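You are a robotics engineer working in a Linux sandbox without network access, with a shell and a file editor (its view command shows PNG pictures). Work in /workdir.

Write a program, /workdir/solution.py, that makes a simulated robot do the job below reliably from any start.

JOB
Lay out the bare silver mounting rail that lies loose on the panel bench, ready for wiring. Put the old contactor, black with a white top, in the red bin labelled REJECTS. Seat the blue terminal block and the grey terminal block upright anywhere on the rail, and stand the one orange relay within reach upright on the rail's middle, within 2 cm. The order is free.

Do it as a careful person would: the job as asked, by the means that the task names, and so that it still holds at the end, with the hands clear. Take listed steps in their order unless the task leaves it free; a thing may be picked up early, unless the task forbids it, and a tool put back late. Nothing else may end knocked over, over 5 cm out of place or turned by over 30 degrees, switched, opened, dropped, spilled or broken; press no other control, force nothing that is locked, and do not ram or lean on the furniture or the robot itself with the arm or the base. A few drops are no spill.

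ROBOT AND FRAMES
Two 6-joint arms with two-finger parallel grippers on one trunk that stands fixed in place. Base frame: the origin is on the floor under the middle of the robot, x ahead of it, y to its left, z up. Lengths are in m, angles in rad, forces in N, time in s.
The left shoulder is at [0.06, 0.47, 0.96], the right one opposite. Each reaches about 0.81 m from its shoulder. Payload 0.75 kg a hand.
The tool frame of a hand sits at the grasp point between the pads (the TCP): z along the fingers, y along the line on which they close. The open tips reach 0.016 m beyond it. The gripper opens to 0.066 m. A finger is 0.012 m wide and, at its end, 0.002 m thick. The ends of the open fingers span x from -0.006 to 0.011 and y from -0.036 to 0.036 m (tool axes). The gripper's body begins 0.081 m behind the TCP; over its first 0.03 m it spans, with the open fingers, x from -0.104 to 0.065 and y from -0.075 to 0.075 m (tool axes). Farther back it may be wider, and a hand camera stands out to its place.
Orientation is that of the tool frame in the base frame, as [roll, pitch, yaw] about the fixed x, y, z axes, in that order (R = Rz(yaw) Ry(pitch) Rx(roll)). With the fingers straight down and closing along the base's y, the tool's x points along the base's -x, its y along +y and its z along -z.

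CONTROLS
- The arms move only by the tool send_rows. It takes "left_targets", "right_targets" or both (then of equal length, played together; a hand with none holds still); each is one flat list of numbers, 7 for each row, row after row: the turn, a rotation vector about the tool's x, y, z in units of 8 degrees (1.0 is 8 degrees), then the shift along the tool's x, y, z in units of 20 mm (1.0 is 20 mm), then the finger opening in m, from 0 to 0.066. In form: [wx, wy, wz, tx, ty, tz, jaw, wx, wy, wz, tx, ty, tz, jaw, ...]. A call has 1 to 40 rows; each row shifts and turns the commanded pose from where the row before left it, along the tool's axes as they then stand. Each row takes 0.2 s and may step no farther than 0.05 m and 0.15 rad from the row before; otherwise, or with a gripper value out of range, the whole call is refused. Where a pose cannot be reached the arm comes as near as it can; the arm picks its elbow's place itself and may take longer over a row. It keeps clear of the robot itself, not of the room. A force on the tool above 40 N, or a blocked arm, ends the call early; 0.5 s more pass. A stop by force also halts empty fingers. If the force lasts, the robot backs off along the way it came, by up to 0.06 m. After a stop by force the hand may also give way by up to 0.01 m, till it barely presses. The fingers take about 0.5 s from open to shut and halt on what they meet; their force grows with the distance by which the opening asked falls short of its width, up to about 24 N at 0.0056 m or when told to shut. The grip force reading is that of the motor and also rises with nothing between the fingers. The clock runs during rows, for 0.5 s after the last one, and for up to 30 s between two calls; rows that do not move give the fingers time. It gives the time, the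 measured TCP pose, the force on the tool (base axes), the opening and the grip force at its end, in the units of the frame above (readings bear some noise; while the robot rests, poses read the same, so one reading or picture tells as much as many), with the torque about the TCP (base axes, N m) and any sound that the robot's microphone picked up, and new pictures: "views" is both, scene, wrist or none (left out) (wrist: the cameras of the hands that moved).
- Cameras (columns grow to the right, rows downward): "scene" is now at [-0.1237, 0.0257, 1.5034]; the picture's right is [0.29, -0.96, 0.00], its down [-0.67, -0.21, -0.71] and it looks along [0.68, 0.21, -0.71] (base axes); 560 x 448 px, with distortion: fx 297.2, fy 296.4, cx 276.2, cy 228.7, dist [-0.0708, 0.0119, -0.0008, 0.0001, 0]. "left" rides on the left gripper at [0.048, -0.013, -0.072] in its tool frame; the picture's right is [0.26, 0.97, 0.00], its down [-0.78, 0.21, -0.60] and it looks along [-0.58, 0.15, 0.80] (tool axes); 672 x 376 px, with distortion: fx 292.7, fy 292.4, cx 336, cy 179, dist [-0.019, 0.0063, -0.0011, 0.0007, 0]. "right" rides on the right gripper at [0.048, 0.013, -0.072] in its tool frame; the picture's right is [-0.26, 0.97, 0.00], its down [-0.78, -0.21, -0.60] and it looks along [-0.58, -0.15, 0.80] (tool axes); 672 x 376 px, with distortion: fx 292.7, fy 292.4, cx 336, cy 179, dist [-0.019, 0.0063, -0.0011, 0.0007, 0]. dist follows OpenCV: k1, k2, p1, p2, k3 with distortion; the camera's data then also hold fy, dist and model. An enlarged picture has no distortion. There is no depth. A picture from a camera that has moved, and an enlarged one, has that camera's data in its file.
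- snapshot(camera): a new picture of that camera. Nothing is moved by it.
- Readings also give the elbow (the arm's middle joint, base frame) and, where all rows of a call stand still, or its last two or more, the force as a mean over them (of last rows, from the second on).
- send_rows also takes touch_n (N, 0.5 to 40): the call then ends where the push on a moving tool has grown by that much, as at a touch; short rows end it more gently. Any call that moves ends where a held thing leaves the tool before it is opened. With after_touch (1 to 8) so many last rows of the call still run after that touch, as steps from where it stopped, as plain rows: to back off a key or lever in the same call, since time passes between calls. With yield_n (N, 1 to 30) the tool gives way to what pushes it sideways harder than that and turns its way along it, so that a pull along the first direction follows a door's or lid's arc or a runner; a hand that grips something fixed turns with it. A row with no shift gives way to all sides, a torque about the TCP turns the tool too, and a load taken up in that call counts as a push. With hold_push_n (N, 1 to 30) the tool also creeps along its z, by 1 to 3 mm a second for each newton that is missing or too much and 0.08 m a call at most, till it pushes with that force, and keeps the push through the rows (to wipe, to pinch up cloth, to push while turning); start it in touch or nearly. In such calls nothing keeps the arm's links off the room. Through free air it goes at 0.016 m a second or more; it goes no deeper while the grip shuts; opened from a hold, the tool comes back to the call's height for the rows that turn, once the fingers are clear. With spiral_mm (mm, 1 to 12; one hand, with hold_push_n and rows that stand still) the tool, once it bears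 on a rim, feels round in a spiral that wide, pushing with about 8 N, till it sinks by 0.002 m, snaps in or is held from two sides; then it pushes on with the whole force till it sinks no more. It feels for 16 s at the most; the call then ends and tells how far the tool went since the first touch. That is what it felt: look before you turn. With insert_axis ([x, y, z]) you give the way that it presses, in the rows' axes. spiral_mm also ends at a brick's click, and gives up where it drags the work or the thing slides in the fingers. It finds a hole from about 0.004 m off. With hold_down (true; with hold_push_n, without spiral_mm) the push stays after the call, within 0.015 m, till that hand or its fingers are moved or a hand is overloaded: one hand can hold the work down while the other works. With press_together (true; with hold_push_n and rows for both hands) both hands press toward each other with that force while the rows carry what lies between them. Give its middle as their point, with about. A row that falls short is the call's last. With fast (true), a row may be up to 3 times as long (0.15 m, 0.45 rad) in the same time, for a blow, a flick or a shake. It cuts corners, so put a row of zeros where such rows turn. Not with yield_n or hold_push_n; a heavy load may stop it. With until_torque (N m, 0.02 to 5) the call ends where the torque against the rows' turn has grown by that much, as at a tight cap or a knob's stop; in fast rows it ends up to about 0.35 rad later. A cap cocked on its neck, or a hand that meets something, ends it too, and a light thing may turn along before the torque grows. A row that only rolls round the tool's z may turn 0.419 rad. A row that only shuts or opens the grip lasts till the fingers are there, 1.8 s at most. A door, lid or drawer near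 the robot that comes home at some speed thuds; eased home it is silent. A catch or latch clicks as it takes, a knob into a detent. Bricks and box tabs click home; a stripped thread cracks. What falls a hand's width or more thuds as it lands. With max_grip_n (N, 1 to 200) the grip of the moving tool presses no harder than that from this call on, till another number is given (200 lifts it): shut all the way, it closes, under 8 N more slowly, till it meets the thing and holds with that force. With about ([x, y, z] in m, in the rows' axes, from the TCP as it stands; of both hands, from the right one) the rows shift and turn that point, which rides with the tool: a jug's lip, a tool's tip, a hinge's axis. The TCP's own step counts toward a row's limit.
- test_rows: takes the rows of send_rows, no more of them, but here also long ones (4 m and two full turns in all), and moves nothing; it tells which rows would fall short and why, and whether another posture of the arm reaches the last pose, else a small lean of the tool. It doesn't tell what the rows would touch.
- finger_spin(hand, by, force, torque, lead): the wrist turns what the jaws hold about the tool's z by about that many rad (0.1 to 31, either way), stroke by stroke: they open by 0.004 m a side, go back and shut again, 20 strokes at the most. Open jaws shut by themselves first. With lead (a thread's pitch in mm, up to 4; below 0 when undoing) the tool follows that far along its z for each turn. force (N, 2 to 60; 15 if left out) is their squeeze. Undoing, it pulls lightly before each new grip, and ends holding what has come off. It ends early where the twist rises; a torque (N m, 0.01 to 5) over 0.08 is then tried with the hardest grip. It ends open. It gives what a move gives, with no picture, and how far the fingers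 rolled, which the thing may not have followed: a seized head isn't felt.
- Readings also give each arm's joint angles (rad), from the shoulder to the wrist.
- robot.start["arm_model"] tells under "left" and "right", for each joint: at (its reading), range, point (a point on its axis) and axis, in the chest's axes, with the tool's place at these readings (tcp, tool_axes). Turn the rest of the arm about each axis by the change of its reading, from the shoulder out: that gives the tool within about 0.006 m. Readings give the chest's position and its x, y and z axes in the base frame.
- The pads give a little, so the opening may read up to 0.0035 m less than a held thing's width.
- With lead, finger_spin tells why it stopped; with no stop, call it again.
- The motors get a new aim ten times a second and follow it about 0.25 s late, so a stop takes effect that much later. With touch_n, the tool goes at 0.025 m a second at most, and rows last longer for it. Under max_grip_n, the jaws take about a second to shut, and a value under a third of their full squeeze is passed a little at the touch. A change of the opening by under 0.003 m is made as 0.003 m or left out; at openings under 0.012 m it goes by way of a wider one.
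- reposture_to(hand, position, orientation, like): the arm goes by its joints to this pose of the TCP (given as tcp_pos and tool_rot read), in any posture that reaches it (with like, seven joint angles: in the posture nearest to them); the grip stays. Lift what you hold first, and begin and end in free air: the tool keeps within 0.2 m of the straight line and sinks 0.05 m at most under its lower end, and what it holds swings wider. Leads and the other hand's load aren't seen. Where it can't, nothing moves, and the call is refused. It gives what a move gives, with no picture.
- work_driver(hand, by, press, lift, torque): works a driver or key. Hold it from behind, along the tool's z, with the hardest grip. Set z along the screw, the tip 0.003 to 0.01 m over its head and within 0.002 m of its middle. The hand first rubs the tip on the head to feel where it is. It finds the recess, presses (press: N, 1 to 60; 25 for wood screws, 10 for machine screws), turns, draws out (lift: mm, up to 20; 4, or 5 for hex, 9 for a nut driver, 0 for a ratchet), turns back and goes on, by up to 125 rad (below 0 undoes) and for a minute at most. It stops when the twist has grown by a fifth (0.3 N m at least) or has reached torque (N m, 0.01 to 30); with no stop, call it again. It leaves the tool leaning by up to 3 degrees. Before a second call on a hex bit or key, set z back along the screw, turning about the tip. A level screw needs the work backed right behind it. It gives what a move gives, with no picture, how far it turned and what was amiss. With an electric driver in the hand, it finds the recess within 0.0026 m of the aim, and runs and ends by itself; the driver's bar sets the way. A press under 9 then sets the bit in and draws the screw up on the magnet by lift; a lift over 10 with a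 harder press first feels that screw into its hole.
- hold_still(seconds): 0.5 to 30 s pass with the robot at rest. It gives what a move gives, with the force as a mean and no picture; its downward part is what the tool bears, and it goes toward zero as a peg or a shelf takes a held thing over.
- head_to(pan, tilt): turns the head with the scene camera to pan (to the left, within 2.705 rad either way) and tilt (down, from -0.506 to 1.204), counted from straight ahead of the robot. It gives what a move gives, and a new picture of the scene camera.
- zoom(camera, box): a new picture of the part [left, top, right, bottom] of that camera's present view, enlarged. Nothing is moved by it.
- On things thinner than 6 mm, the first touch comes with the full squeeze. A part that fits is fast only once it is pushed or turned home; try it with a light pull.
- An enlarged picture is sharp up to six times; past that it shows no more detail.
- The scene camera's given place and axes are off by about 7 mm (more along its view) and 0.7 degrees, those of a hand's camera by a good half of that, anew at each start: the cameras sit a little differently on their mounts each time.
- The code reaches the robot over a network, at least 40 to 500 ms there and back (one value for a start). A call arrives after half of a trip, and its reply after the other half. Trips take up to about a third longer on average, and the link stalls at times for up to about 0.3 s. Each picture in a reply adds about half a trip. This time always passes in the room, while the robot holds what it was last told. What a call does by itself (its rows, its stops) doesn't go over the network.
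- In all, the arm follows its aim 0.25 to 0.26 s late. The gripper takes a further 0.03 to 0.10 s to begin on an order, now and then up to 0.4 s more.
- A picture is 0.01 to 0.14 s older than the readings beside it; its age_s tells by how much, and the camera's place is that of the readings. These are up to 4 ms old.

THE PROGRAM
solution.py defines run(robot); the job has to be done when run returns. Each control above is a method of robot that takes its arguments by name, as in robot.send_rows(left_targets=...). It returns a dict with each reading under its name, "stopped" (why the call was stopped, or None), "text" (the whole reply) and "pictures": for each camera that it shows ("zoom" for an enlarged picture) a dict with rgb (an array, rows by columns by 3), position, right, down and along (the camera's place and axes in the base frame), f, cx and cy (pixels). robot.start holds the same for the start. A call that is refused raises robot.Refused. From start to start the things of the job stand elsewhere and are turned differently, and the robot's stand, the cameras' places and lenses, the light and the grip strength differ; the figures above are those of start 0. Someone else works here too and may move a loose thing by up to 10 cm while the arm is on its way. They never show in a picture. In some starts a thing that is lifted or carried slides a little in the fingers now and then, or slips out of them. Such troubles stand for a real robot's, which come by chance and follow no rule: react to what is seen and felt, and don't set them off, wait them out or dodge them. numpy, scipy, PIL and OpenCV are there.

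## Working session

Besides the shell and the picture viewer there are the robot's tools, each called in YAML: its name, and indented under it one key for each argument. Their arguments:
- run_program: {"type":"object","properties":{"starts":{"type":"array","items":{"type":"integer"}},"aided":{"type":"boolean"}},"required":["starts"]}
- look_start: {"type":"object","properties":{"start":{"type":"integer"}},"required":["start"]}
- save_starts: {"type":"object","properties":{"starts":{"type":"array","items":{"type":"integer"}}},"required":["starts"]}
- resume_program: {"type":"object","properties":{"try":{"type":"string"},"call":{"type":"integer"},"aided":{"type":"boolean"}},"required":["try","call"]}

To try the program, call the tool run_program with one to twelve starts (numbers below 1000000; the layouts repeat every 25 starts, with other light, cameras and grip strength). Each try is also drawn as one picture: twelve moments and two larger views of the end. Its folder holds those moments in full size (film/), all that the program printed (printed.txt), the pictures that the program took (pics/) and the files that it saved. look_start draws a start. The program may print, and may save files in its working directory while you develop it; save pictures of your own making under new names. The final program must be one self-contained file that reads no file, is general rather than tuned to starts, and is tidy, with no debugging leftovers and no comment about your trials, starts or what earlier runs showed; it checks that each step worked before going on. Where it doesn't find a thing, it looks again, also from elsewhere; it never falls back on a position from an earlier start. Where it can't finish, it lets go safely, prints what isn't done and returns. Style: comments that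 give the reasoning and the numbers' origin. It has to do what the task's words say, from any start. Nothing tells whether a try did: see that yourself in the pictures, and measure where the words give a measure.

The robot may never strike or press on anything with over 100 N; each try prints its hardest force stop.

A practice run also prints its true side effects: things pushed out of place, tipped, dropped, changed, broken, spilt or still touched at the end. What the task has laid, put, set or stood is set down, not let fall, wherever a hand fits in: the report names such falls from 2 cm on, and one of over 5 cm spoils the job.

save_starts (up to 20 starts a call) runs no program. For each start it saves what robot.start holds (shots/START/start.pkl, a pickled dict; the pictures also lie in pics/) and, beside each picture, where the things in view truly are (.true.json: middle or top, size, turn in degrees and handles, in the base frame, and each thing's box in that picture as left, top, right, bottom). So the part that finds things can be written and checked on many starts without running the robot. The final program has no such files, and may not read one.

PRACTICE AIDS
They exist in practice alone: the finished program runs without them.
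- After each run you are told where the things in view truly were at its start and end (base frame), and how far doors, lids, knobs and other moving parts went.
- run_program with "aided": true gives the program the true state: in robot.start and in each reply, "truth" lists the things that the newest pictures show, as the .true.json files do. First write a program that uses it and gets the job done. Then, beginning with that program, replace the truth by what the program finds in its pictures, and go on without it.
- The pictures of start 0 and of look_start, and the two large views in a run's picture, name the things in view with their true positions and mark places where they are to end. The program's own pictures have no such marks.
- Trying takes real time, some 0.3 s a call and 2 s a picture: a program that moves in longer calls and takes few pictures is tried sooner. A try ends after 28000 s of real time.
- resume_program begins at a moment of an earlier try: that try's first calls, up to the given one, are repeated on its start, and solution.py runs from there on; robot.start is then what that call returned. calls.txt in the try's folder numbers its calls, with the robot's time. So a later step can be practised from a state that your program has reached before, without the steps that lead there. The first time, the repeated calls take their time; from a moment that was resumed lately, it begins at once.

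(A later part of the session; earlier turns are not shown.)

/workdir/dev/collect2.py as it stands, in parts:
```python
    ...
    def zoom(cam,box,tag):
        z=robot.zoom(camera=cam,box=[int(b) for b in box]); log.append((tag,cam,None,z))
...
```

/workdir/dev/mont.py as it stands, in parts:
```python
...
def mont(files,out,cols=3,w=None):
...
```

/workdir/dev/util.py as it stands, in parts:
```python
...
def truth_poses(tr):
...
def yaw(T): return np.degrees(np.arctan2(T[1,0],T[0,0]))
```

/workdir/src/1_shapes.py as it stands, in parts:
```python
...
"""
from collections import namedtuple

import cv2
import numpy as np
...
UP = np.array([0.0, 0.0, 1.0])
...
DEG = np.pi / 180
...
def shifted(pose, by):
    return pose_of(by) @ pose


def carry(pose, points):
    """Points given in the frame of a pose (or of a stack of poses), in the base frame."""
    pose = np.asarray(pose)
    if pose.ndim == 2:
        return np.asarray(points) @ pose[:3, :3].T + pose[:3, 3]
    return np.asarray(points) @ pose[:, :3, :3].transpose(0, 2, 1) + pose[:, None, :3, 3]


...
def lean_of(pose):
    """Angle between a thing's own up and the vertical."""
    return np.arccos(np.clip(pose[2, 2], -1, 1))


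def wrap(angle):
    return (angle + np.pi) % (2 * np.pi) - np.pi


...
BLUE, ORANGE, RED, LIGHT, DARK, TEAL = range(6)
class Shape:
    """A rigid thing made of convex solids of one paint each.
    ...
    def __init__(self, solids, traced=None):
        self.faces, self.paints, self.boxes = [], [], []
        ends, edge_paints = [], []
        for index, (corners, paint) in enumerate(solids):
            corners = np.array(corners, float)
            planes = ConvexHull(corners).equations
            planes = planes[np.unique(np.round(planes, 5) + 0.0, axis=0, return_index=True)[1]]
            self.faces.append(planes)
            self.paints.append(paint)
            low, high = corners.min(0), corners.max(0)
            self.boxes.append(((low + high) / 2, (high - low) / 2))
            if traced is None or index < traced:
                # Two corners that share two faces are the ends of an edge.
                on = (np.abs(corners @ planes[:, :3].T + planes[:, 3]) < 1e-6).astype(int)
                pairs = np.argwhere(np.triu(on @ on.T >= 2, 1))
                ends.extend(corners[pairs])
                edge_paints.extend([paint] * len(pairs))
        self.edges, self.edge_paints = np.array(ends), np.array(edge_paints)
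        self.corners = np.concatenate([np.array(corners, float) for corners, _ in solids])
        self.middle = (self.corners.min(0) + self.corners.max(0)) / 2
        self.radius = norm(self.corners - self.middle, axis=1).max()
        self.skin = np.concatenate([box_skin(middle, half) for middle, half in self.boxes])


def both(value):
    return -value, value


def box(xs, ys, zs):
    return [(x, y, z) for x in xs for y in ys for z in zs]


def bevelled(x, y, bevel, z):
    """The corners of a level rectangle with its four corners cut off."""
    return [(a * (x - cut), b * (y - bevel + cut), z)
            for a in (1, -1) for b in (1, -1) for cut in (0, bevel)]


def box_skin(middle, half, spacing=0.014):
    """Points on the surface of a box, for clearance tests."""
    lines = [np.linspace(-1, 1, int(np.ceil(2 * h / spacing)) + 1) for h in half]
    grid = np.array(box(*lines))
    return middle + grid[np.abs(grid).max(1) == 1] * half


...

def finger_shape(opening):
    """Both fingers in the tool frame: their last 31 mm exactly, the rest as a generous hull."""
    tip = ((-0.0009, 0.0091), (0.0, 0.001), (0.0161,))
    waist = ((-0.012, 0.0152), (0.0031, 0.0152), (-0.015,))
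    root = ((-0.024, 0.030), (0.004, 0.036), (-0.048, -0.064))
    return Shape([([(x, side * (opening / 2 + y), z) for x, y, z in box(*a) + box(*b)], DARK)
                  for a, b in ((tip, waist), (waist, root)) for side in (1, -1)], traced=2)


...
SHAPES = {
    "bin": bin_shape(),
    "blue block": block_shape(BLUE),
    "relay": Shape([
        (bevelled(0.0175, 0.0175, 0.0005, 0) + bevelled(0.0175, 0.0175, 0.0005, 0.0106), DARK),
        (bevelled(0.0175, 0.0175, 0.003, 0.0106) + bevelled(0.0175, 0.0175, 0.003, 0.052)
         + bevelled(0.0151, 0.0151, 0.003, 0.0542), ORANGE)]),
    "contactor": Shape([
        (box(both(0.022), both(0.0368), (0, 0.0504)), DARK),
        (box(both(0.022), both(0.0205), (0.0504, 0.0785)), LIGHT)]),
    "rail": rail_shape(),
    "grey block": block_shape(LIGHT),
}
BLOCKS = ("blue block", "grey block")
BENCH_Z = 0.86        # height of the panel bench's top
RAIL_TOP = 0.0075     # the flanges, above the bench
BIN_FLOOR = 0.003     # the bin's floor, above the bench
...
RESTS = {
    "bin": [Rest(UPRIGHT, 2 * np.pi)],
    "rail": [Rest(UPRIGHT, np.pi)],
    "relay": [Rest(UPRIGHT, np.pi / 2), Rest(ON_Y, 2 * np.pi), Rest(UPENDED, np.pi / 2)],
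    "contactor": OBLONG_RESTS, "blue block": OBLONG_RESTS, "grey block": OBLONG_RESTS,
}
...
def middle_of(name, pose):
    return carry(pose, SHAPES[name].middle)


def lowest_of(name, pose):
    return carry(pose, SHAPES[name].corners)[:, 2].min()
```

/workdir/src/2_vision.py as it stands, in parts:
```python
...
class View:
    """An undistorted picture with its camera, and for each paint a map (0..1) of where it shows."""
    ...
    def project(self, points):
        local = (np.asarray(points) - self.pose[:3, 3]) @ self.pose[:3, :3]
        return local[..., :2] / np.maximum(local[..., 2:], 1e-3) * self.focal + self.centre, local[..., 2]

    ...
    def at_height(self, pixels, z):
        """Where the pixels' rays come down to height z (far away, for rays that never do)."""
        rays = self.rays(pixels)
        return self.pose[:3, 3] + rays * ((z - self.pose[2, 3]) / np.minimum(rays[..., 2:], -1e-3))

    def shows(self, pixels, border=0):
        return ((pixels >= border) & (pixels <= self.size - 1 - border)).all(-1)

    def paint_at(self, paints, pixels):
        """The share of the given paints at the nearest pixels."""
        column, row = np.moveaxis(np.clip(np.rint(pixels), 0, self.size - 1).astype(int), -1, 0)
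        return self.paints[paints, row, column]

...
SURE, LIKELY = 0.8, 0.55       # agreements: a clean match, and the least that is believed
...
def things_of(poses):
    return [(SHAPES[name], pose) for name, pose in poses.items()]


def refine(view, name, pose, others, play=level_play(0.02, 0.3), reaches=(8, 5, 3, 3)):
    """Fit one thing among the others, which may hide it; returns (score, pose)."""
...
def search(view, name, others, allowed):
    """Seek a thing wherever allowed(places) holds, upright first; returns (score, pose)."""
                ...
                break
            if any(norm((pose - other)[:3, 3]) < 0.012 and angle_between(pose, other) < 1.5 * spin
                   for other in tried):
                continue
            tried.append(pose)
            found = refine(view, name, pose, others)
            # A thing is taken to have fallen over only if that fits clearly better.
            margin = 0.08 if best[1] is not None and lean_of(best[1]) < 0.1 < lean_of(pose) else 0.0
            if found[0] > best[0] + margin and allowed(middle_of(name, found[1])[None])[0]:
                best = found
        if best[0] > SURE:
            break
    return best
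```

```bash
cd /workdir && cat dev/util.py dev/t_det.py dev/mont.py dev/collect2.py dev/fing.py dev/err.py dev/lst.py; cat dev/build.sh; python3 dev/lst.py
```

```text
import sys,pickle,glob,time,json; sys.path.insert(0,'/workdir/dev')
from sol import *
from mont import mont
np.set_printoptions(precision=1,suppress=True,linewidth=170)
def truth_poses(tr):
    out={};bl=[]
    for t in tr:
        c=t.get('centre',t.get('top')); n=t['name']
        if n not in('contactor','terminal block','mounting rail','relay','rejects bin','picking bin'): continue
        T=pose_of((c[0],c[1],BENCH_Z),turn((0,0,np.radians(t['yaw']))))
        if n=='terminal block': bl.append(T)
        else: out[{'mounting rail':'rail','rejects bin':'bin','picking bin':'bin'}.get(n,n)]=T
    if len(bl)==2: out['blue block'],out['grey block']=bl
    return out
def draw(view,things,scale=1):
    im=cv2.resize(np.clip(view.rgb[:,:,::-1],0,255).astype(np.uint8),None,fx=scale,fy=scale,interpolation=cv2.INTER_CUBIC)
    for k in range(len(things)):
        o=outline(view,things,k)
        if o is None: continue
        t,ok=find_edges(view,o,3)
        for uv,g,tt in zip(o.pixels,ok,t):
            p=((uv+0.5)*scale-0.5).round().astype(int)
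            cv2.circle(im,tuple(int(v) for v in p),1,(0,255,255) if g and abs(tt)<1.5 else (255,0,255),-1)
    return im
def yaw(T): return np.degrees(np.arctan2(T[1,0],T[0,0]))
from util import *
ims=[]
allowed=lambda P:(P[:,0]>0.17)&(np.hypot(P[:,0]-0.06,np.abs(P[:,1])-0.47)<0.83)
for run in sorted(glob.glob('/workdir/runs/006*')):
    st,log=pickle.load(open(f'{run}/log.pkl','rb'))
    tp=truth_poses([r for t,h,c,r in log if t=='head'][0]['truth'])
    v=View([r for t,h,c,r in log if t=='wide'][0]['pictures']['zoom'])
    P={};t0=time.time();o=''
    for n in SHAPES:
        t1=time.time();sc,T=search(v,n,things_of(P),allowed)
        if sc>LIKELY: P[n]=T
        e=(T-tp[n])[:2,3]*1e3 if n in tp and T is not None else np.zeros(2)
        per=np.degrees(RESTS[n][0].period); dy=(yaw(T)-yaw(tp[n])+per/2)%per-per/2 if n in tp and T is not None else 0
        o+=f' {n[:4]} {sc:.2f} {e[0]:.0f},{e[1]:.0f},{dy:.0f} {time.time()-t1:.1f}s|'
    print(run[-2:],o); ims.append(draw(v,things_of(P)))
mont(ims[:4]+ims[-2:],'/workdir/dev/a.png',3)
import sys,cv2,numpy as np
def mont(files,out,cols=3,w=None):
    ims=[cv2.imread(f) if isinstance(f,str) else f for f in files]
    if w: ims=[cv2.resize(i,(w,int(i.shape[0]*w/i.shape[1])),interpolation=cv2.INTER_AREA) for i in ims]
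    H=max(i.shape[0] for i in ims);W=max(i.shape[1] for i in ims)
    R=(len(ims)+cols-1)//cols
    o=np.zeros((R*H,cols*W,3),np.uint8)
    for k,i in enumerate(ims):
        o[k//cols*H:k//cols*H+i.shape[0],k%cols*W:k%cols*W+i.shape[1]]=i
        if isinstance(files[k],str): cv2.putText(o,files[k].split('/')[-1][:-4],(k%cols*W+3,k//cols*H+14),0,0.5,(0,0,255),1)
    cv2.imwrite(out,o)
if __name__=='__main__':
    mont(sys.argv[3:],sys.argv[1],int(sys.argv[2]))
import numpy as np, cv2, pickle
from scipy.spatial.transform import Rotation as Rot
D=np.diag([-1.,1,-1])
def pose(r,h):
    return np.array(r[h+'_tcp_pos']), Rot.from_euler('xyz',r[h+'_tool_rot']).as_matrix()
def rows(p0,R0,p1,R1,jaw,step=0.03,ang=0.12):
    rv=Rot.from_matrix(R0.T@R1).as_rotvec()
    n=int(max(1,np.ceil(np.linalg.norm(p1-p0)/step),np.ceil(np.linalg.norm(rv)/ang)))
    out=[];R=R0
    for i in range(n):
        out+=list(rv/n/np.radians(8))+list(R.T@(p1-p0)/n/0.02)+[jaw]
        R=R@Rot.from_rotvec(rv/n).as_matrix()
    return [float(v) for v in out]
def proj(pic,P):
    d=np.array(P)-pic['position']
    x,y,z=d@pic['right'],d@pic['down'],d@pic['along']
    x/=z;y/=z;r2=x*x+y*y;k=pic.get('dist',[0]*5);s=1+k[0]*r2+k[1]*r2*r2
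    return pic['cx']+pic['f']*x*s,pic['cy']+pic['f']*y*s
def ori(az,tilt): return Rot.from_euler('z',az,degrees=True).as_matrix()@Rot.from_euler('y',-tilt,degrees=True).as_matrix()@D

def run(robot):
    r=robot.start
    log=[]; last=[r]
    def go(h,p,R,jaw=0.066,views=None,tag=''):
        kw={h+'_targets':rows(*pose(last[0],h),np.array(p),R,jaw)+[0,0,0,0,0,0,jaw]*2}
        if views: kw['views']=views
        r=robot.send_rows(**kw); last[0]=r
        log.append((tag,h,(np.array(p),R),r))
        if r['stopped']: print(tag,r['stopped'])
        return r
    def zoom(cam,box,tag):
        z=robot.zoom(camera=cam,box=[int(b) for b in box]); log.append((tag,cam,None,z))
    def park(h,**k):
        s=1 if h=='left' else -1
        if s*last[0][h+'_tcp_pos'][1]<0.45: go(h,[0.38,0.47*s,1.14],D)
        go(h,[0.2,0.77*s,1.14],ori(65*s,0),**k)
    park('left',views='wrist',tag='finger');park('right',views='wrist',tag='finger')
    r=robot.head_to(pan=robot.start['head pan, tilt'][0]*0.5,tilt=0.8); log.append(('head','scene',None,r))
    pic=r['pictures']['scene']; truth=r['truth']
    def around(P,tag):
        uv=np.array([proj(pic,p) for p in P]); lo=np.maximum(uv.min(0),0); hi=np.minimum(uv.max(0),[560,448])
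        zoom('scene',[*lo,*hi],tag)
    C={t['name']+str(i):np.array(t.get('centre',t.get('top'))) for i,t in enumerate(truth) if t['name'] in('contactor','terminal block','mounting rail','relay','rejects bin')}
    mid=np.mean(list(C.values()),0)
    around([[x,mid[1]+y,0.86] for x in(0.25,0.85) for y in(-0.45,0.45)],'wide')
    around([c+[x,y,0] for c in C.values() for x in(-.11,.11) for y in(-.11,.11)],'tight')
    for n,c in C.items():
        if n[:3] in('rel','rej','con'):
            u,v=proj(pic,c); zoom('scene',[u-45,v-36,u+45,v+36],n[:-1])
    for n,c in C.items():
        if n[:3] in('rej',): continue
        h='left' if c[1]>0 else 'right'; s=1 if h=='left' else -1
        S=np.array([0.06,0.47*s,0.96]); az=np.degrees(np.arctan2(*(c-S)[1::-1]))
        for tl in(10,20,30,40):
            R=ori(az,tl); p=c-R[:,2]*0.11+R[:,0]*0.03; p[2]=max(p[2],1.0)
            if np.linalg.norm(p-0.2*R[:,2]-S)<0.585: break
        else: continue
        go(h,[0.38,0.42*s,1.14],D); go(h,p+[0,0,0.05]-R[:,2]*0.03,R)
        go(h,p,R,views='wrist',tag='view',jaw=0.066 if n[:3]!='mou' else 0.02)
        go(h,p+[0,0,0.05]-R[:,2]*0.03,R); go(h,[0.38,0.42*s,1.14],D)
    pickle.dump((robot.start,log),open('log.pkl','wb'))
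import sys,pickle,glob; sys.path.insert(0,'dev')
from v0 import *
from mont import mont
from scipy.optimize import least_squares
np.set_printoptions(precision=2,suppress=True,linewidth=150)
F0=np.array([-.0006,.0093,.016,.001,-.0062,.016,.013,0,0.0005]) # xa xb zt t0 xc xd t1
ZS=-0.015
def cor(F,j,s): return np.array([(x,s*(j/2+y),z) for xs,ys,z in((F[:2],(F[7],F[7]+F[3]),F[2]),(F[4:6],(F[8],F[6]),ZS)) for x in xs for y in ys])
def fing(F,j):
    return [Part(cor(F,j,s),DARK) for s in(1,-1)]+[Part([(x,s*(j/2+y),z) for xs,ys,z in(((F[4],F[5]),(F[8],F[6]),ZS),((-.014,.026),(F[8]*2.3,.03),-.055)) for x in xs for y in ys],DARK,False) for s in(1,-1)]
V=[]
for run in sorted(glob.glob('runs/006*'))+sorted(glob.glob('runs/005*')):
    st,log=pickle.load(open(f'{run}/log.pkl','rb'))
    for t,h,c,r in log:
        if (t=='finger' and r[h+'_width']>0.01) or (t=='view' and r[h+'_width']<0.03):
            v=View(r['pictures'][h]); Tt=pose_of(r[h+'_tcp_pos'],Rotation.from_euler('xyz',r[h+'_tool_rot']).as_matrix()); v.T=inv(Tt)@v.T; v.T0=v.T.copy(); v.j=r[h+'_width']; v.key=(run,h)
            V.append(v)
keys=sorted({v.key for v in V}); F=F0.copy(); X=np.zeros((len(keys),6))
for v in V:
    if v.j<.06: continue
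    fit(v,[(fing(F,v.j),np.eye(4))],{},[.004]*3+[.001]*3,reaches=(30,20,10,6))
    X[keys.index(v.key),:3]=(v.T-v.T0)[:3,3]
def setT(v,X):
    d=X[keys.index(v.key)]; v.T=pose_of(v.T0[:3,3]+d[:3],turn(d[3:])@v.T0[:3,:3])
for reach in(12,8,5,3,3):
    obs=[]
    for v in V:
        setT(v,X); ps=fing(F,v.j); o=outline(v,[(ps,np.eye(4))],0); assert o is not None,(v.key,v.j,X[keys.index(v.key)]); t,ok=measure(v,o,reach); I=o['I'][ok]
        idx=np.array([[np.argmin(np.abs(ps[int(a)].corners-e).sum(1)) for e in ps[int(a)].edges[int(b)]] for a,b,_ in I])
        obs.append((I[:,0].astype(int),idx,I[:,2:],o['n'][ok],(o['uv']+t[:,None]*o['n'])[ok]))
    def res(x):
        F=x[:9]*1e-3;X=x[9:].reshape(-1,6)*1e-3; out=[(F[2:3]-.016)/.0002,(F[3:4]-.001)/.00005,(F-F0)/.01,(X/([.0035]*3+[.004]*3)).ravel()]
        for v,(ip,idx,s,n,m) in zip(V,obs):
            setT(v,X); C=np.array([cor(F,v.j,1),cor(F,v.j,-1)])
            P=C[ip,idx[:,0]]*(1-s)+C[ip,idx[:,1]]*s
            r=((v.project(P)[0]-m)*n).sum(1); out.append(0.5*r/(1+(r/(reach/3))**2)**.25)
        return np.concatenate(out)
    so=least_squares(res,np.r_[F,X.ravel()]*1e3,max_nfev=8); F=so.x[:9]*1e-3;X=so.x[9:].reshape(-1,6)*1e-3
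    print(F*1e3,np.median(abs(so.fun))*2)
print(X.mean(0)*1e3,X.std(0)*1e3)

print((X[:,:3]*1e3).round(1).T)
for v in V: setT(v,X)
mont([draw(v,[(fing(F,v.j),np.eye(4))])[40:260,150:520] for v in [V[0],V[3],V[2],V[-1],V[-5],V[-2]]],'dev/a.png',3)
import sys,pickle; sys.path.insert(0,'dev')
from v0 import *
from mont import mont
np.set_printoptions(precision=1,suppress=True,linewidth=170)
SH=shapes(DIM); ims=[]
def fingers(j):
    return [Part([(x,s*(j/2+y),z) for xs,ys,z in((pm(.008),(-.002,.005),.018),((-.03,.036),(-.002,.035),-.055)) for x in xs for y in ys],DARK,False) for s in(1,-1)]
out=[]
for run in('005_start7','005_start14'):
    st,log=pickle.load(open(f'runs/{run}/log.pkl','rb'))
    tp=truth_poses([r for t,h,c,r in log if t=='head'][0]['truth'])
    for t,h,c,r in log:
        if t!='view': continue
        v=View(r['pictures'][h]); th=[(SH[n],T) for n,T in tp.items()]; n=len(th)
        Tt=pose_of(r[h+'_tcp_pos'],Rotation.from_euler('xyz',r[h+'_tool_rot']).as_matrix())
        M=inv(Tt)@v.T
        s=shift_search(v,th+[(fingers(.066),Tt)],range(n))
        v.T[:3,:3]=v.T[:3,:3]@turn([s[1]/v.f[0],-s[0]/v.f[0],0])
        for reaches in((20,14),(10,6),(4,3,3)):
            _,x,sd=fit(v,th+[(fingers(.066),v.T@inv(M))],{},[.02]*3+[.1]*3,reaches=reaches)
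        Tr=v.T@inv(M)
        dp=(Tr[:3,3]-Tt[:3,3])*1e3; dr=np.degrees(Rotation.from_matrix(Tr[:3,:3]@Tt[:3,:3].T).as_rotvec())
        print(h[0],np.array(r[h+'_joint angles'])[[0,1,3,4,5,6]],'dp',dp,'dr',dr,'tool dp',dp@Tt[:3,:3],'dr',dr@Tt[:3,:3],'cmd-read',(c[0]-Tt[:3,3])*1e3)
        ims.append(draw(v,th+[(fingers(.066),Tr)]))
mont(ims[0:44:5],'dev/a.png',3,560)
import json,pickle,numpy as np
for s in range(25):
    th={}
    for c in ['scene','left','right']:
        for t in json.load(open(f'shots/{s}/pics/000_{c}.true.json'))['things']:
            th[(t['name'],tuple(t.get('centre',t.get('top',()))))]=t
    d=pickle.load(open(f'shots/{s}/start.pkl','rb'))
    print(s,d['left_tcp_pos'],d['right_tcp_pos'],d['head pan, tilt'])
    for t in th.values(): print('    ',t['name'][:9],t.get('centre'),t.get('yaw'),t.get('tilt') or '', {k:v for k,v in t.items() if k not in('name','centre','yaw','tilt','box') and 'centre' not in t} or '')
#!/bin/bash
cd /workdir; cat src/[0-9]_*.py > dev/sol.py
0 [0.2644, 0.1196, 1.1366] [0.2678, -0.1117, 1.1163] [0.298, 0.784]
     contactor [0.431, -0.065, 0.9] -135.0  
     terminal  [0.308, 0.068, 0.882] 128.0  
     mounting  [0.491, -0.02, 0.864] -56.0  
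     terminal  [0.599, -0.121, 0.882] 148.0  
     relay [0.492, -0.13, 0.887] 74.0  
1 [0.2748, 0.0943, 1.1157] [0.3018, -0.1859, 1.1164] [0.108, 0.719]
     contactor [0.373, -0.191, 0.9] -124.0  
     terminal  [0.414, 0.002, 0.882] 103.0  
     mounting  [0.399, -0.092, 0.864] 123.0  
     terminal  [0.672, -0.105, 0.882] -73.0  
     relay [0.586, -0.203, 0.887] 116.0  
2 [0.2824, 0.0688, 1.1163] [0.3082, -0.1755, 1.1162] [-0.059, 0.88]
     contactor [0.571, -0.023, 0.9] 118.0  
     terminal  [0.332, -0.054, 0.882] 38.0  
     mounting  [0.465, 0.008, 0.864] 43.0  
     terminal  [0.693, -0.199, 0.882] -169.0  
     relay [0.611, -0.267, 0.887] -111.0  
3 [0.279, 0.0808, 1.139] [0.2873, -0.2073, 1.1166] [-0.065, 0.628]
     contactor [0.508, -0.169, 0.9] 124.0  
     rejects b None -110.0  {'top': [0.662, 0.187, 0.863], 'size': [0.135, 0.148]}
     terminal  [0.346, -0.071, 0.882] -121.0  
     mounting  [0.481, -0.021, 0.864] -144.0  
     terminal  [0.643, -0.071, 0.882] -178.0  
     relay [0.525, -0.371, 0.887] 88.0  
4 [0.2685, 0.1098, 1.1158] [0.2993, -0.7466, 1.1043] [0.136, 0.785]
     contactor [0.471, -0.124, 0.9] -135.0  
     rejects b None -24.0  {'top': [0.573, 0.229, 0.863], 'size': [0.135, 0.148]}
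     terminal  [0.421, 0.013, 0.882] -13.0  
     mounting  [0.453, -0.056, 0.864] -135.0  
     terminal  [0.608, -0.256, 0.882] -168.0  
     relay [0.616, -0.152, 0.887] 142.0  
     picking b [0.573, 0.23, 0.895] -24.0  
5 [0.3035, 0.183, 1.1166] [0.2754, -0.0894, 1.1159] [0.119, 0.784]
     contactor [0.344, -0.022, 0.9] -61.0  
     rejects b None 37.0  {'top': [0.573, 0.261, 0.863], 'size': [0.135, 0.148]}
     terminal  [0.369, 0.129, 0.882] -117.0  
     mounting  [0.472, -0.006, 0.864] 42.0  
     terminal  [0.582, -0.021, 0.882] -26.0  
     relay [0.526, -0.143, 0.887] -174.0  
     picking b [0.573, 0.261, 0.895] 37.0  
6 [0.2621, 0.1243, 1.1162] [0.2836, -0.061, 1.1158] [0.157, 0.866]
     contactor [0.515, 0.014, 0.9] -67.0  
     terminal  [0.487, 0.203, 0.882] 1.0  
     mounting  [0.467, 0.057, 0.864] -135.0  
     terminal  [0.602, -0.063, 0.882] -63.0  
     relay [0.579, -0.187, 0.887] 59.0  
7 [0.3093, 0.1727, 1.1409] [0.2745, -0.0924, 1.1155] [-0.077, 0.742]
     contactor [0.426, -0.112, 0.9] 79.0  
     rejects b None -137.0  {'top': [0.71, 0.202, 0.863], 'size': [0.135, 0.148]}
     terminal  [0.474, 0.125, 0.882] 113.0  
     mounting  [0.37, -0.013, 0.864] 36.0  
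     terminal  [0.574, 0.011, 0.882] -90.0  
     relay [0.629, -0.076, 0.887] -63.0  
8 [0.3102, 0.1717, 1.1163] [0.2626, -0.1226, 1.1162] [0.361, 0.766]
     contactor [0.515, -0.007, 0.9] 146.0  
     terminal  [0.373, 0.052, 0.882] 16.0  
     mounting  [0.359, -0.043, 0.864] 133.0  
     terminal  [0.659, -0.093, 0.882] 7.0  
     relay [0.53, -0.092, 0.887] 81.0  
     picking b [0.616, 0.241, 0.895] 9.0  
9 [0.2681, 0.1111, 1.116] [0.3127, -0.1676, 1.1169] [-0.168, 0.815]
     contactor [0.463, -0.117, 0.9] -135.0  
     rejects b None -40.0  {'top': [0.703, 0.221, 0.863], 'size': [0.135, 0.148]}
     terminal  [0.272, -0.018, 0.882] -90.0  
     mounting  [0.501, 0.05, 0.864] -29.0  
     terminal  [0.48, -0.032, 0.882] -64.0  
     relay [0.575, -0.24, 0.887] -6.0  
10 [0.2649, 0.1196, 1.1161] [0.2676, -0.111, 1.1159] [-0.003, 0.651]
     contactor [0.511, -0.144, 0.9] -153.0  
     terminal  [0.518, 0.204, 0.882] 97.0  
     mounting  [0.41, -0.018, 0.864] -15.0  
     terminal  [0.62, 0.101, 0.882] 99.0  
     relay [0.536, -0.24, 0.887] 6.0  
11 [0.2766, 0.0865, 1.1162] [0.2756, -0.0896, 1.1163] [-0.129, 0.878]
     contactor [0.399, -0.082, 0.9] 9.0  
     rejects b None -34.0  {'top': [0.636, 0.279, 0.863], 'size': [0.135, 0.148]}
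     terminal  [0.356, -0.002, 0.882] -138.0  
     mounting  [0.339, 0.05, 0.864] 51.0  
     terminal  [0.608, -0.03, 0.882] 173.0  
     relay [0.583, -0.218, 0.887] 115.0  
12 [0.334, 0.4539, 1.1179] [0.3009, -0.4698, 1.1584] [0.506, 0.862]
     contactor [0.52, 0.302, 0.9] 3.0  
     rejects b None -108.0  {'top': [0.347, 0.533, 0.863], 'size': [0.135, 0.148]}
     terminal  [0.317, 0.191, 0.882] -169.0  
     mounting  [0.39, 0.272, 0.864] -90.0  
     terminal  [0.548, 0.414, 0.882] -40.0  
     relay [0.609, 0.322, 0.887] -102.0  
     picking b [0.348, 0.532, 0.895] -108.0  
     cable gla [0.63, 0.572, 0.878] -90.0  
13 [0.2765, 0.0891, 1.1161] [0.2588, -0.1312, 1.1166] [-0.136, 0.873]
     contactor [0.424, -0.146, 0.9] 154.0  
     terminal  [0.374, 0.023, 0.882] -93.0  
     mounting  [0.433, -0.037, 0.864] -135.0  
     terminal  [0.58, -0.09, 0.882] -34.0  
     relay [0.525, -0.109, 0.887] 36.0  
     picking b [0.584, 0.225, 0.895] 45.0  
14 [0.2711, 0.1042, 1.1154] [0.2729, -0.0987, 1.1161] [0.003, 0.775]
     contactor [0.353, -0.084, 0.9] 76.0  
     rejects b None 61.0  {'top': [0.671, 0.136, 0.863], 'size': [0.135, 0.148]}
     terminal  [0.388, 0.156, 0.882] -130.0  
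     mounting  [0.462, 0.012, 0.864] 128.0  
     terminal  [0.581, 0.017, 0.882] 28.0  
     relay [0.542, -0.119, 0.887] -115.0  
15 [0.2897, 0.2037, 1.1174] [0.3584, -0.6818, 1.1033] [0.166, 0.66]
     contactor [0.608, -0.075, 0.9] -107.0  
     terminal  [0.44, 0.147, 0.882] 116.0  
     mounting  [0.453, 0.018, 0.864] 155.0  
     terminal  [0.641, 0.12, 0.882] 88.0  
     relay [0.553, -0.139, 0.887] -53.0  
16 [0.2707, 0.1058, 1.1165] [0.2707, -0.1042, 1.1159] [0.229, 0.572]
     contactor [0.467, -0.032, 0.9] -136.0  
     terminal  [0.455, 0.074, 0.882] -18.0  
     mounting  [0.595, 0.131, 0.864] -47.0  
     terminal  [0.66, -0.035, 0.882] 154.0  
     relay [0.532, -0.162, 0.887] 23.0  
17 [0.2757, 0.0915, 1.1156] [0.2589, -0.1315, 1.1165] [-0.037, 0.862]
     contactor [0.499, -0.059, 0.9] -41.0  
     rejects b None -76.0  {'top': [0.653, 0.189, 0.863], 'size': [0.135, 0.148]}
     terminal  [0.496, 0.121, 0.882] -52.0  
     mounting  [0.479, 0.013, 0.864] -136.0  
     terminal  [0.629, -0.047, 0.882] -61.0  
     relay [0.71, -0.148, 0.887] -162.0  
18 [0.2717, 0.1027, 1.1163] [0.2897, -0.204, 1.117] [-0.126, 0.855]
     contactor [0.442, -0.168, 0.9] 49.0  
     rejects b None -46.0  {'top': [0.578, 0.185, 0.863], 'size': [0.135, 0.148]}
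     terminal  [0.475, 0.068, 0.882] 30.0  
     mounting  [0.334, -0.034, 0.864] -22.0  
     terminal  [0.587, -0.249, 0.882] -38.0  
     relay [0.644, -0.179, 0.887] 33.0  
     picking b [0.578, 0.185, 0.895] -46.0  
19 [0.2724, 0.1002, 1.1389] [0.2669, -0.1148, 1.1161] [-0.026, 0.883]
     contactor [0.523, -0.081, 0.9] -69.0  
     terminal  [0.357, -0.019, 0.882] -132.0  
     mounting  [0.482, -0.01, 0.864] 36.0  
     terminal  [0.574, -0.01, 0.882] -163.0  
     relay [0.536, -0.202, 0.887] 178.0  
20 [0.2823, 0.0673, 1.1154] [0.3015, -0.1857, 1.1166] [-0.243, 0.55]
     contactor [0.612, -0.177, 0.9] 147.0  
     terminal  [0.594, 0.082, 0.882] -32.0  
     mounting  [0.511, -0.024, 0.864] -134.0  
     terminal  [0.637, 0.005, 0.882] -12.0  
     relay [0.535, -0.322, 0.887] -114.0  
21 [0.2977, 0.1923, 1.1165] [0.2756, -0.0907, 1.1164] [-0.012, 0.904]
     contactor [0.468, 0.001, 0.9] 94.0  
     terminal  [0.358, 0.033, 0.882] -35.0  
     mounting  [0.486, 0.165, 0.864] -28.0  
     terminal  [0.665, 0.062, 0.882] -43.0  
     relay [0.62, -0.134, 0.887] -76.0  
22 [0.2712, 0.1051, 1.1439] [0.2621, -0.1232, 1.1172] [-0.017, 0.668]
     contactor [0.5, -0.035, 0.9] -152.0  
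     rejects b None -72.0  {'top': [0.705, 0.298, 0.863], 'size': [0.135, 0.148]}
     terminal  [0.395, 0.08, 0.882] 158.0  
     mounting  [0.442, 0.032, 0.864] -135.0  
     terminal  [0.62, -0.153, 0.882] 150.0  
     relay [0.541, -0.233, 0.887] 112.0  
23 [0.2822, 0.0688, 1.1146] [0.2654, -0.117, 1.1168] [0.211, 0.827]
     contactor [0.385, -0.021, 0.9] 104.0  
     rejects b None 47.0  {'top': [0.616, 0.115, 0.863], 'size': [0.135, 0.148]}
     terminal  [0.248, -0.016, 0.882] -65.0  
     mounting  [0.462, 0.03, 0.864] -37.0  
     terminal  [0.411, -0.111, 0.882] -79.0  
     relay [0.555, -0.177, 0.887] -84.0  
     picking b [0.615, 0.116, 0.895] 47.0  
24 [0.28, 0.0783, 1.1162] [0.3126, -0.1679, 1.1168] [-0.183, 0.944]
     contactor [0.441, -0.175, 0.9] 116.0  
     rejects b None 57.0  {'top': [0.463, 0.129, 0.863], 'size': [0.135, 0.148]}
     terminal  [0.409, -0.029, 0.882] -8.0  
     mounting  [0.46, -0.064, 0.864] -135.0  
     terminal  [0.601, -0.112, 0.882] -27.0  
     relay [0.52, -0.19, 0.887] -38.0  
     picking b [0.462, 0.129, 0.895] 57.0  
```

View /workdir/dev/a.png

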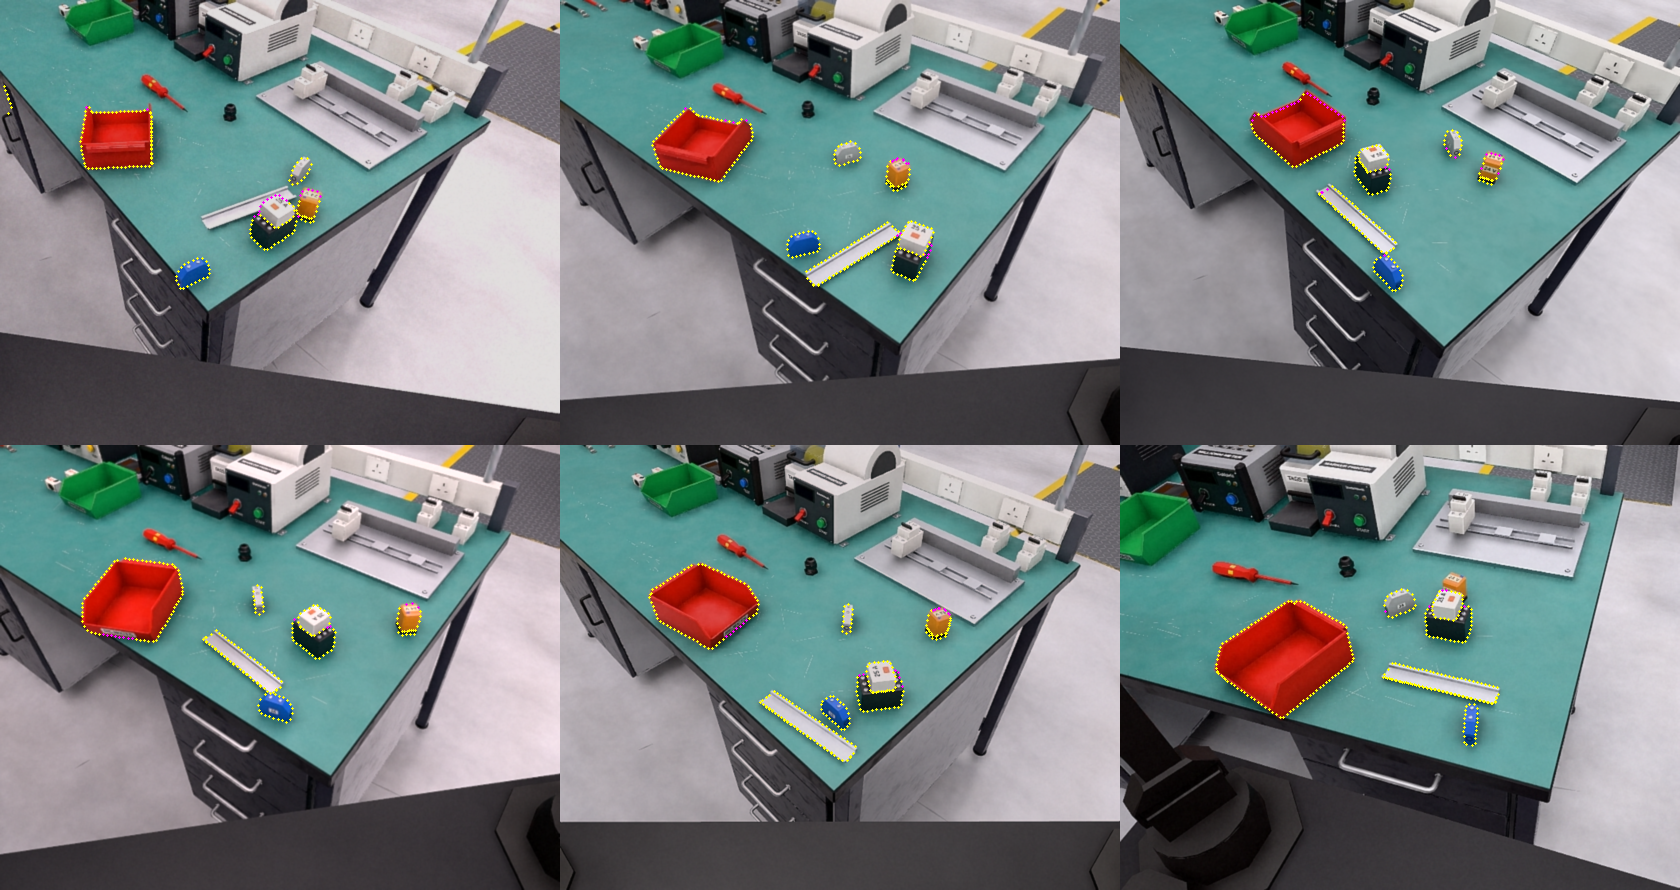

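```bash
cd /workdir && python3 - <<'E'
import re
p='src/1_shapes.py'; s=open(p).read()
s=s.replace('''        self.faces, self.paints, self.boxes = [], [], []
        ends, edge_paints = [], []
        for index, (corners, paint) in enumerate(solids):
            corners = np.array(corners, float)
            planes''','''        self.solids = [np.array(corners, float) for corners, _ in solids]
        self.paints = [paint for _, paint in solids]
        self.faces, ends, edge_paints = [], [], []
        for index, (corners, paint) in enumerate(zip(self.solids, self.paints)):
            planes''')
s=s.replace('''            self.paints.append(paint)
            low, high = corners.min(0), corners.max(0)
            self.boxes.append(((low + high) / 2, (high - low) / 2))
''','')
s=s.replace('''np.concatenate([np.array(corners, float) for corners, _ in solids])''','np.concatenate(self.solids)')
s=s.replace('''        self.skin = np.concatenate([box_skin(middle, half) for middle, half in self.boxes])
''','''        # Points along the edges, for clearance tests.
        self.frame = np.unique(np.round(np.concatenate(
            [np.linspace(a, b, int(norm(b - a) / 0.015) + 2) for a, b in self.edges]), 3), axis=0)
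''')
s=re.sub(r'def box_skin.*?\n\n\n','',s,flags=re.S)
s=s.replace('''    "relay": Shape([
        (bevelled(0.0175, 0.0175, 0.0005, 0) + bevelled(0.0175, 0.0175, 0.0005, 0.0106), DARK),
        (bevelled(0.0175, 0.0175, 0.003, 0.0106) + bevelled(0.0175, 0.0175, 0.003, 0.052)
         + bevelled(0.0151, 0.0151, 0.003, 0.0542), ORANGE)]),
    "contactor": Shape([
        (box(both(0.022), both(0.0368), (0, 0.0504)), DARK),
        (box(both(0.022), both(0.0205), (0.0504, 0.0785)), LIGHT)]),
''','''    "contactor": Shape([
        (box(both(0.022), both(0.0368), (0, 0.0504)), DARK),
        (box(both(0.022), both(0.0205), (0.0504, 0.0785)), LIGHT)]),
    "relay": Shape([
        (bevelled(0.0175, 0.0175, 0.0005, 0) + bevelled(0.0175, 0.0175, 0.0005, 0.0106), DARK),
        (bevelled(0.0175, 0.0175, 0.003, 0.0106) + bevelled(0.0175, 0.0175, 0.003, 0.052)
         + bevelled(0.0151, 0.0151, 0.003, 0.0542), ORANGE)]),
''')
s=s.replace('''def finger_shape(opening):''','''@lru_cache(maxsize=None)
def finger_shape(opening):''').replace('from collections import namedtuple\n','from collections import namedtuple\nfrom functools import lru_cache\n')
s=s.replace('''def wrap(angle):''','''def levelled(pose):
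    """A thing's axes, turned the least that makes one of them vertical."""
    axes = pose[:3, :3]
    nearest = np.argmax(np.abs(axes[2]))
    return Rotation.align_vectors([UP], [axes[:, nearest] * np.sign(axes[2, nearest])])[0].as_matrix() @ axes


def wrap(angle):''')
open(p,'w').write(s)
p='src/2_vision.py'; s=open(p).read()
s=s.replace('''            if found[0] > best[0] + margin and allowed(middle_of(name, found[1])[None])[0]:
''','''            in_picture = view.shows(view.project(carry(found[1], shape.frame))[0]).mean() > 0.8
            if found[0] > best[0] + margin and in_picture and allowed(middle_of(name, found[1])[None])[0]:
''')
open(p,'w').write(s)
E
cat > src/3_bench.py <<'E'


# ---------------------------------------------------------------- the map of the bench

SHOULDERS = {"left": np.array([0.06, 0.47, 0.96]), "right": np.array([0.06, -0.47, 0.96])}
HEAD_TILT = 0.8          # looks at the bench 0.5 m ahead
CLUTTER_HEIGHT = 0.04    # taken for whatever else lies on the mat (tools, a cable gland, a base plate)

# A grid of places on the bench's plane, and those that an arm's 0.81 m could get to.
CELL = 0.003
GRID = np.stack(np.meshgrid(np.arange(0.1, 1.0, CELL), np.arange(-1.0, 1.1, CELL), BENCH_Z,
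                            indexing="ij"), -1)[:, :, 0]
IN_REACH = np.min([norm(GRID - shoulder, axis=2) for shoulder in SHOULDERS.values()], axis=0) < 0.81


def cells_of(points):
    """Grid rows and columns of points, ready for indexing."""
    return tuple(np.clip(np.rint((points[..., k] - GRID[0, 0, k]) / CELL), 0, GRID.shape[k] - 1).astype(np.int32)
                 for k in (0, 1))


def hull_cells(points):
    """The cells within the convex hull of points, seen from above."""
    mask = np.zeros(GRID.shape[:2], np.uint8)
    cv2.fillConvexPoly(mask, cv2.convexHull(np.column_stack(cells_of(points)[::-1])), 1)
    return mask > 0


def distance_to(mask):
    return CELL * cv2.distanceTransform(1 - mask.astype(np.uint8), cv2.DIST_L2, 5)


def mat_cells(view):
    """The cells where the picture shows bare mat, and all of the bench's top that lies between them."""
    pixels, depth = view.project(GRID)
    bare = (depth > 0) & view.shows(pixels) & (view.paint_at(TEAL, pixels) > 0.5)
    count, labels, stats, _ = cv2.connectedComponentsWithStats((distance_to(~bare) > CELL).astype(np.uint8))
    if count < 2:
        return bare, np.zeros_like(bare)
    return bare, hull_cells(GRID[labels == 1 + stats[1:, cv2.CC_STAT_AREA].argmax()])


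class Obstacles:
    """What stands on the bench, taken as columns from the bench up to each solid's top."""

    def __init__(self, poses, clutter):
        layers = {BENCH_Z + CLUTTER_HEIGHT: clutter}
        for name, pose in poses.items():
            for solid in SHAPES[name].solids:
                corners = carry(pose, solid)
                top = np.ceil(corners[:, 2].max() / 0.002) * 0.002
                layers[top] = hull_cells(corners) | layers.get(top, False)
        self.layers = [(top, distance_to(mask)) for top, mask in layers.items() if mask.any()]

    def gap(self, points, above=0.0):
        """Each point's distance to the nearest column that reaches higher than above; 0.1 at most."""
        cells, heights = cells_of(points), points[..., 2].astype(np.float32)
        squares = np.full(heights.shape, 0.01, np.float32)
        for top, distances in self.layers:
            if top > above:
                squares = np.minimum(squares, distances[cells] ** 2 + np.maximum(heights - np.float32(top), 0) ** 2)
        return np.sqrt(squares)


class Bench:
    """Where the things are, as the scene camera sees them. A thing in a hand is not in the map."""

    def __init__(self, robot):
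        self.robot = robot
        self.poses = {}
        self.pan = robot.start["head pan, tilt"][0]
        self.top = np.zeros(GRID.shape[:2], bool)
        self.clutter = np.zeros(GRID.shape[:2], bool)
        self.scene = None

    def obstacles(self, without=None):
        return Obstacles(self.others(without), self.clutter)

    def others(self, name):
        return {other: pose for other, pose in self.poses.items() if other != name}

    def turn_head(self, pan):
        self.scene = View(self.robot.head_to(pan=float(pan), tilt=HEAD_TILT)["pictures"]["scene"])

    def aim(self):
        """Find the bench's top and face the part of it that is within reach."""
        for pan in (self.pan, 0.7, -0.7):
            self.turn_head(pan)
            self.top |= mat_cells(self.scene)[1]
            if (self.top & IN_REACH).sum() * CELL ** 2 > 0.1:
                break
        if not (self.top & IN_REACH).any():
            return False
        middle = GRID[self.top & IN_REACH].mean(0) - self.scene.pose[:3, 3]
        self.pan = np.arctan2(middle[1], middle[0])
        self.turn_head(self.pan)
        self.top = hull_cells(GRID[self.top | mat_cells(self.scene)[1]])
        return True

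    def enlarged(self, points):
        """A new scene picture, enlarged to the part that shows these points."""
        pixels = np.clip(self.scene.project(points)[0], 0, self.scene.size)
        low, high = np.maximum(pixels.min(0) - 8, 0), np.minimum(pixels.max(0) + 8, self.scene.size)
        return View(self.robot.zoom(camera="scene", box=[int(v) for v in (*low, *high)])["pictures"]["zoom"])

    def overview(self):
        places = GRID[self.top & IN_REACH]
        return self.enlarged(np.concatenate([places, places + 0.08 * UP]))

    def level_under(self, name, pose):
        """The height of what a thing at this place must be resting on."""
        if name in ("bin", "rail"):
            return BENCH_Z
        if "bin" in self.poses:
            x, y, _ = carry(inv(self.poses["bin"]), middle_of(name, pose))
            if abs(x) < 0.07 and abs(y) < 0.08:
                return BENCH_Z + BIN_FLOOR
        if "rail" in self.poses:
            x, y, _ = carry(inv(self.poses["rail"]) @ pose, SHAPES[name].frame).T
            if ((np.abs(x) < 0.097) & (np.abs(y) < 0.013)).any() or (y.min() < 0 < y.max() and abs(x.mean()) < 0.1):
                return BENCH_Z + RAIL_TOP
        return BENCH_Z

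    def settle(self, view, name, pose):
        """Fit a thing near this pose, resting on whatever lies there; returns (score, pose)."""
        others = things_of(self.others(name))
        score, pose = refine(view, name, pose, others)
        rise = self.level_under(name, pose) - lowest_of(name, pose)
        if abs(rise) > 0.001:
            # Slide it along the line of sight, which leaves its picture as it is.
            middle = middle_of(name, pose)
            place = view.at_height(view.project(middle)[0], middle[2] + rise)
            score, pose = refine(view, name, shifted(pose, place - middle), others)
        return score, pose

    def seek(self, view, name, around=None):
        """Search the bench within reach, or only near a place; returns (score, pose)."""
        region = IN_REACH & (distance_to(self.top) < 0.03)
        if around is not None:
            region &= norm(GRID - around, axis=2) < 0.2
        score, pose = search(view, name, things_of(self.others(name)), lambda places: region[cells_of(places)])
        return (score, pose) if pose is None else self.settle(view, name, pose)

    def update(self, view, names, hidden_ok=False):
        """Find the named things in a scene picture: where they were, else nearby, else anywhere."""
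        scores = {}
        for _ in range(2):         # twice, as a half hidden thing matches only once its screen is known
            for name in names:
                if scores.get(name, 0) > SURE:
                    self.poses[name] = self.settle(view, name, self.poses[name])[1]
                    continue
                last = self.poses.get(name)
                best = (0.0, None) if last is None else self.settle(view, name, last)
                if last is not None and best[0] < SURE:
                    best = max(best, self.seek(view, name, last[:3, 3]), key=lambda found: found[0] - 0.05 * (found is not best))
                if best[0] < LIKELY and not hidden_ok:
                    best = max(best, self.seek(view, name), key=lambda found: found[0])
                scores[name] = best[0]
                if best[0] > LIKELY:
                    self.poses[name] = best[1]
        return scores

    def survey(self):
        """Map the bench, with the arms out of the picture."""
        view = self.overview()
        scores = self.update(view, list(SHAPES))
        for name in [name for name in self.poses if scores[name] < SURE]:
            # A weak match gets a second chance, enlarged further.
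            around = middle_of(name, self.poses[name]) + np.array(box(*[both(SHAPES[name].radius + 0.04)] * 2, [0]))
            scores.update(self.update(self.enlarged(around), [name], hidden_ok=True))
            if scores[name] <= LIKELY:
                del self.poses[name]
        self.find_clutter(view)
        return scores

    def find_clutter(self, view):
        """Clutter is what is neither mat nor a known thing, and over 12 mm wide (unlike scratches)."""
        bare, top = mat_cells(view)
        known = ~top
        for name, pose in self.poses.items():
            known |= hull_cells(view.at_height(view.project(carry(pose, SHAPES[name].corners))[0], BENCH_Z))
        unknown = ~bare & (distance_to(known) > 0.008)
        self.clutter = unknown & (distance_to(distance_to(~unknown) > 0.007) < 0.01)

    def is_done(self, name):
        """Whether a part is where the job wants it, with some room to spare."""
        base = "bin" if name == "contactor" else "rail"
        if name not in self.poses or base not in self.poses:
            return False
        pose = inv(self.poses[base]) @ self.poses[name]
        x, y, _ = np.abs(middle_of(name, pose))
        if name == "contactor":
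            return x < 0.055 and y < 0.065 and lowest_of(name, pose) < 0.015
        if lean_of(pose) > 10 * DEG or pose[2, 3] < RAIL_TOP / 2:
            return False
        if name == "relay":
            return x < 0.014 and y < 0.008
        return x < 0.091 and y < 0.012 and abs(pose[0, 0]) < np.sin(30 * DEG)
E
bash dev/build.sh
cat > dev/t_det.py <<'E'
from util import *
ims=[]
for run in sorted(glob.glob('/workdir/runs/006*')):
    st,log=pickle.load(open(f'{run}/log.pkl','rb'))
    head=[r for t,h,c,r in log if t=='head'][0]
    tp=truth_poses(head['truth'])
    class R: start=st
    b=Bench(R); b.scene=View(head['pictures']['scene']); b.top=mat_cells(b.scene)[1]
    v=View([r for t,h,c,r in log if t=='wide'][0]['pictures']['zoom'])
    t0=time.time(); sc=b.update(v,list(SHAPES)); b.find_clutter(v); o=''
    for n in SHAPES:
        T=b.poses.get(n)
        e=(T-tp[n])[:2,3]*1e3 if n in tp and T is not None else np.zeros(2)
        per=np.degrees(RESTS[n][0].period); dy=(yaw(T)-yaw(tp[n])+per/2)%per-per/2 if n in tp and T is not None else 0
        o+=f' {n[:4]} {sc[n]:.2f} {e[0]:.0f},{e[1]:.0f},{dy:.0f}|'
    print(run[-2:],o,f'{time.time()-t0:.1f}s')
    im=np.zeros(GRID.shape[:2]+(3,),np.uint8); im[b.top]=(80,80,0); im[b.top&IN_REACH]=(140,140,0); im[b.clutter]=(0,0,255)
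    im[Obstacles(b.poses,b.clutter&False).gap(GRID)<1e-4]=255
    ims.append(im[::-1,::-1][:,60:560].copy())
    pickle.dump((b.poses,b.top,b.clutter),open(f'/workdir/dev/map_{run[-2:]}.pkl','wb'))
mont(ims[:4]+ims[-2:],'/workdir/dev/a.png',3,400)
E
cd dev && OMP_NUM_THREADS=1 python3 t_det.py
```

```text
25  bin 0.98 0,0,0| blue 1.00 -2,2,0| cont 0.84 -1,1,-0| rela 0.75 -2,1,1| rail 0.97 -1,2,0| grey 1.00 -0,1,0| 5.4s
26  bin 0.96 -16,2,1| blue 1.00 -10,4,-0| cont 0.83 -7,6,0| rela 0.74 -12,8,2| rail 0.98 -9,5,0| grey 1.00 -15,7,3| 4.0s
27  bin 0.73 18,-1,1| blue 0.95 4,-6,1| cont 0.96 14,-5,1| rela 0.71 11,-12,-0| rail 0.97 7,-7,-0| grey 0.87 20,-12,2| 6.3s
28  bin 0.85 2,10,0| blue 1.00 4,9,0| cont 0.95 4,11,-1| rela 0.88 4,13,-1| rail 1.00 4,9,1| grey 1.00 2,8,-3| 4.6s
29  bin 0.85 12,3,1| blue 0.89 11,1,2| cont 0.90 10,-1,0| rela 0.82 11,-0,-1| rail 0.95 10,-0,0| grey 0.81 -60,-108,-42| 3.7s
30  bin 0.91 0,0,0| blue 0.95 1,11,2| cont 0.91 1,10,0| rela 0.80 1,9,-2| rail 0.97 2,10,-0| grey 1.00 4,11,1| 5.5s
31  bin 1.00 0,0,0| blue 0.88 -3,-5,-0| cont 0.94 -1,-5,0| rela 0.83 -0,-7,2| rail 1.00 -2,-5,-0| grey 0.90 0,-7,-1| 5.3s
33  bin 0.91 0,0,0| blue 1.00 17,-1,-0| cont 0.96 19,-1,-0| rela 0.70 18,-2,-1| rail 0.99 15,-0,-0| grey 1.00 24,-3,0| 5.7s
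34  bin 0.86 -1,10,0| blue 1.00 1,6,0| cont 0.99 4,6,0| rela 0.92 5,6,-1| rail 0.97 1,9,1| grey 1.00 3,8,2| 5.1s
35  bin 0.88 0,0,0| blue 1.00 -23,4,0| cont 0.97 -22,10,1| rela 0.75 -23,13,0| rail 0.96 -16,7,0| grey 1.00 -25,6,0| 5.7s
36  bin 0.87 6,16,0| blue 1.00 6,12,1| cont 0.89 6,12,0| rela 0.77 7,15,2| rail 1.00 6,11,0| grey 1.00 7,16,3| 5.0s
37  bin 1.00 6,-6,0| blue 1.00 8,-6,3| cont 0.94 10,-6,-1| rela 0.67 12,-5,-2| rail 1.00 9,-7,0| grey 0.89 11,-6,-0| 5.0s
```

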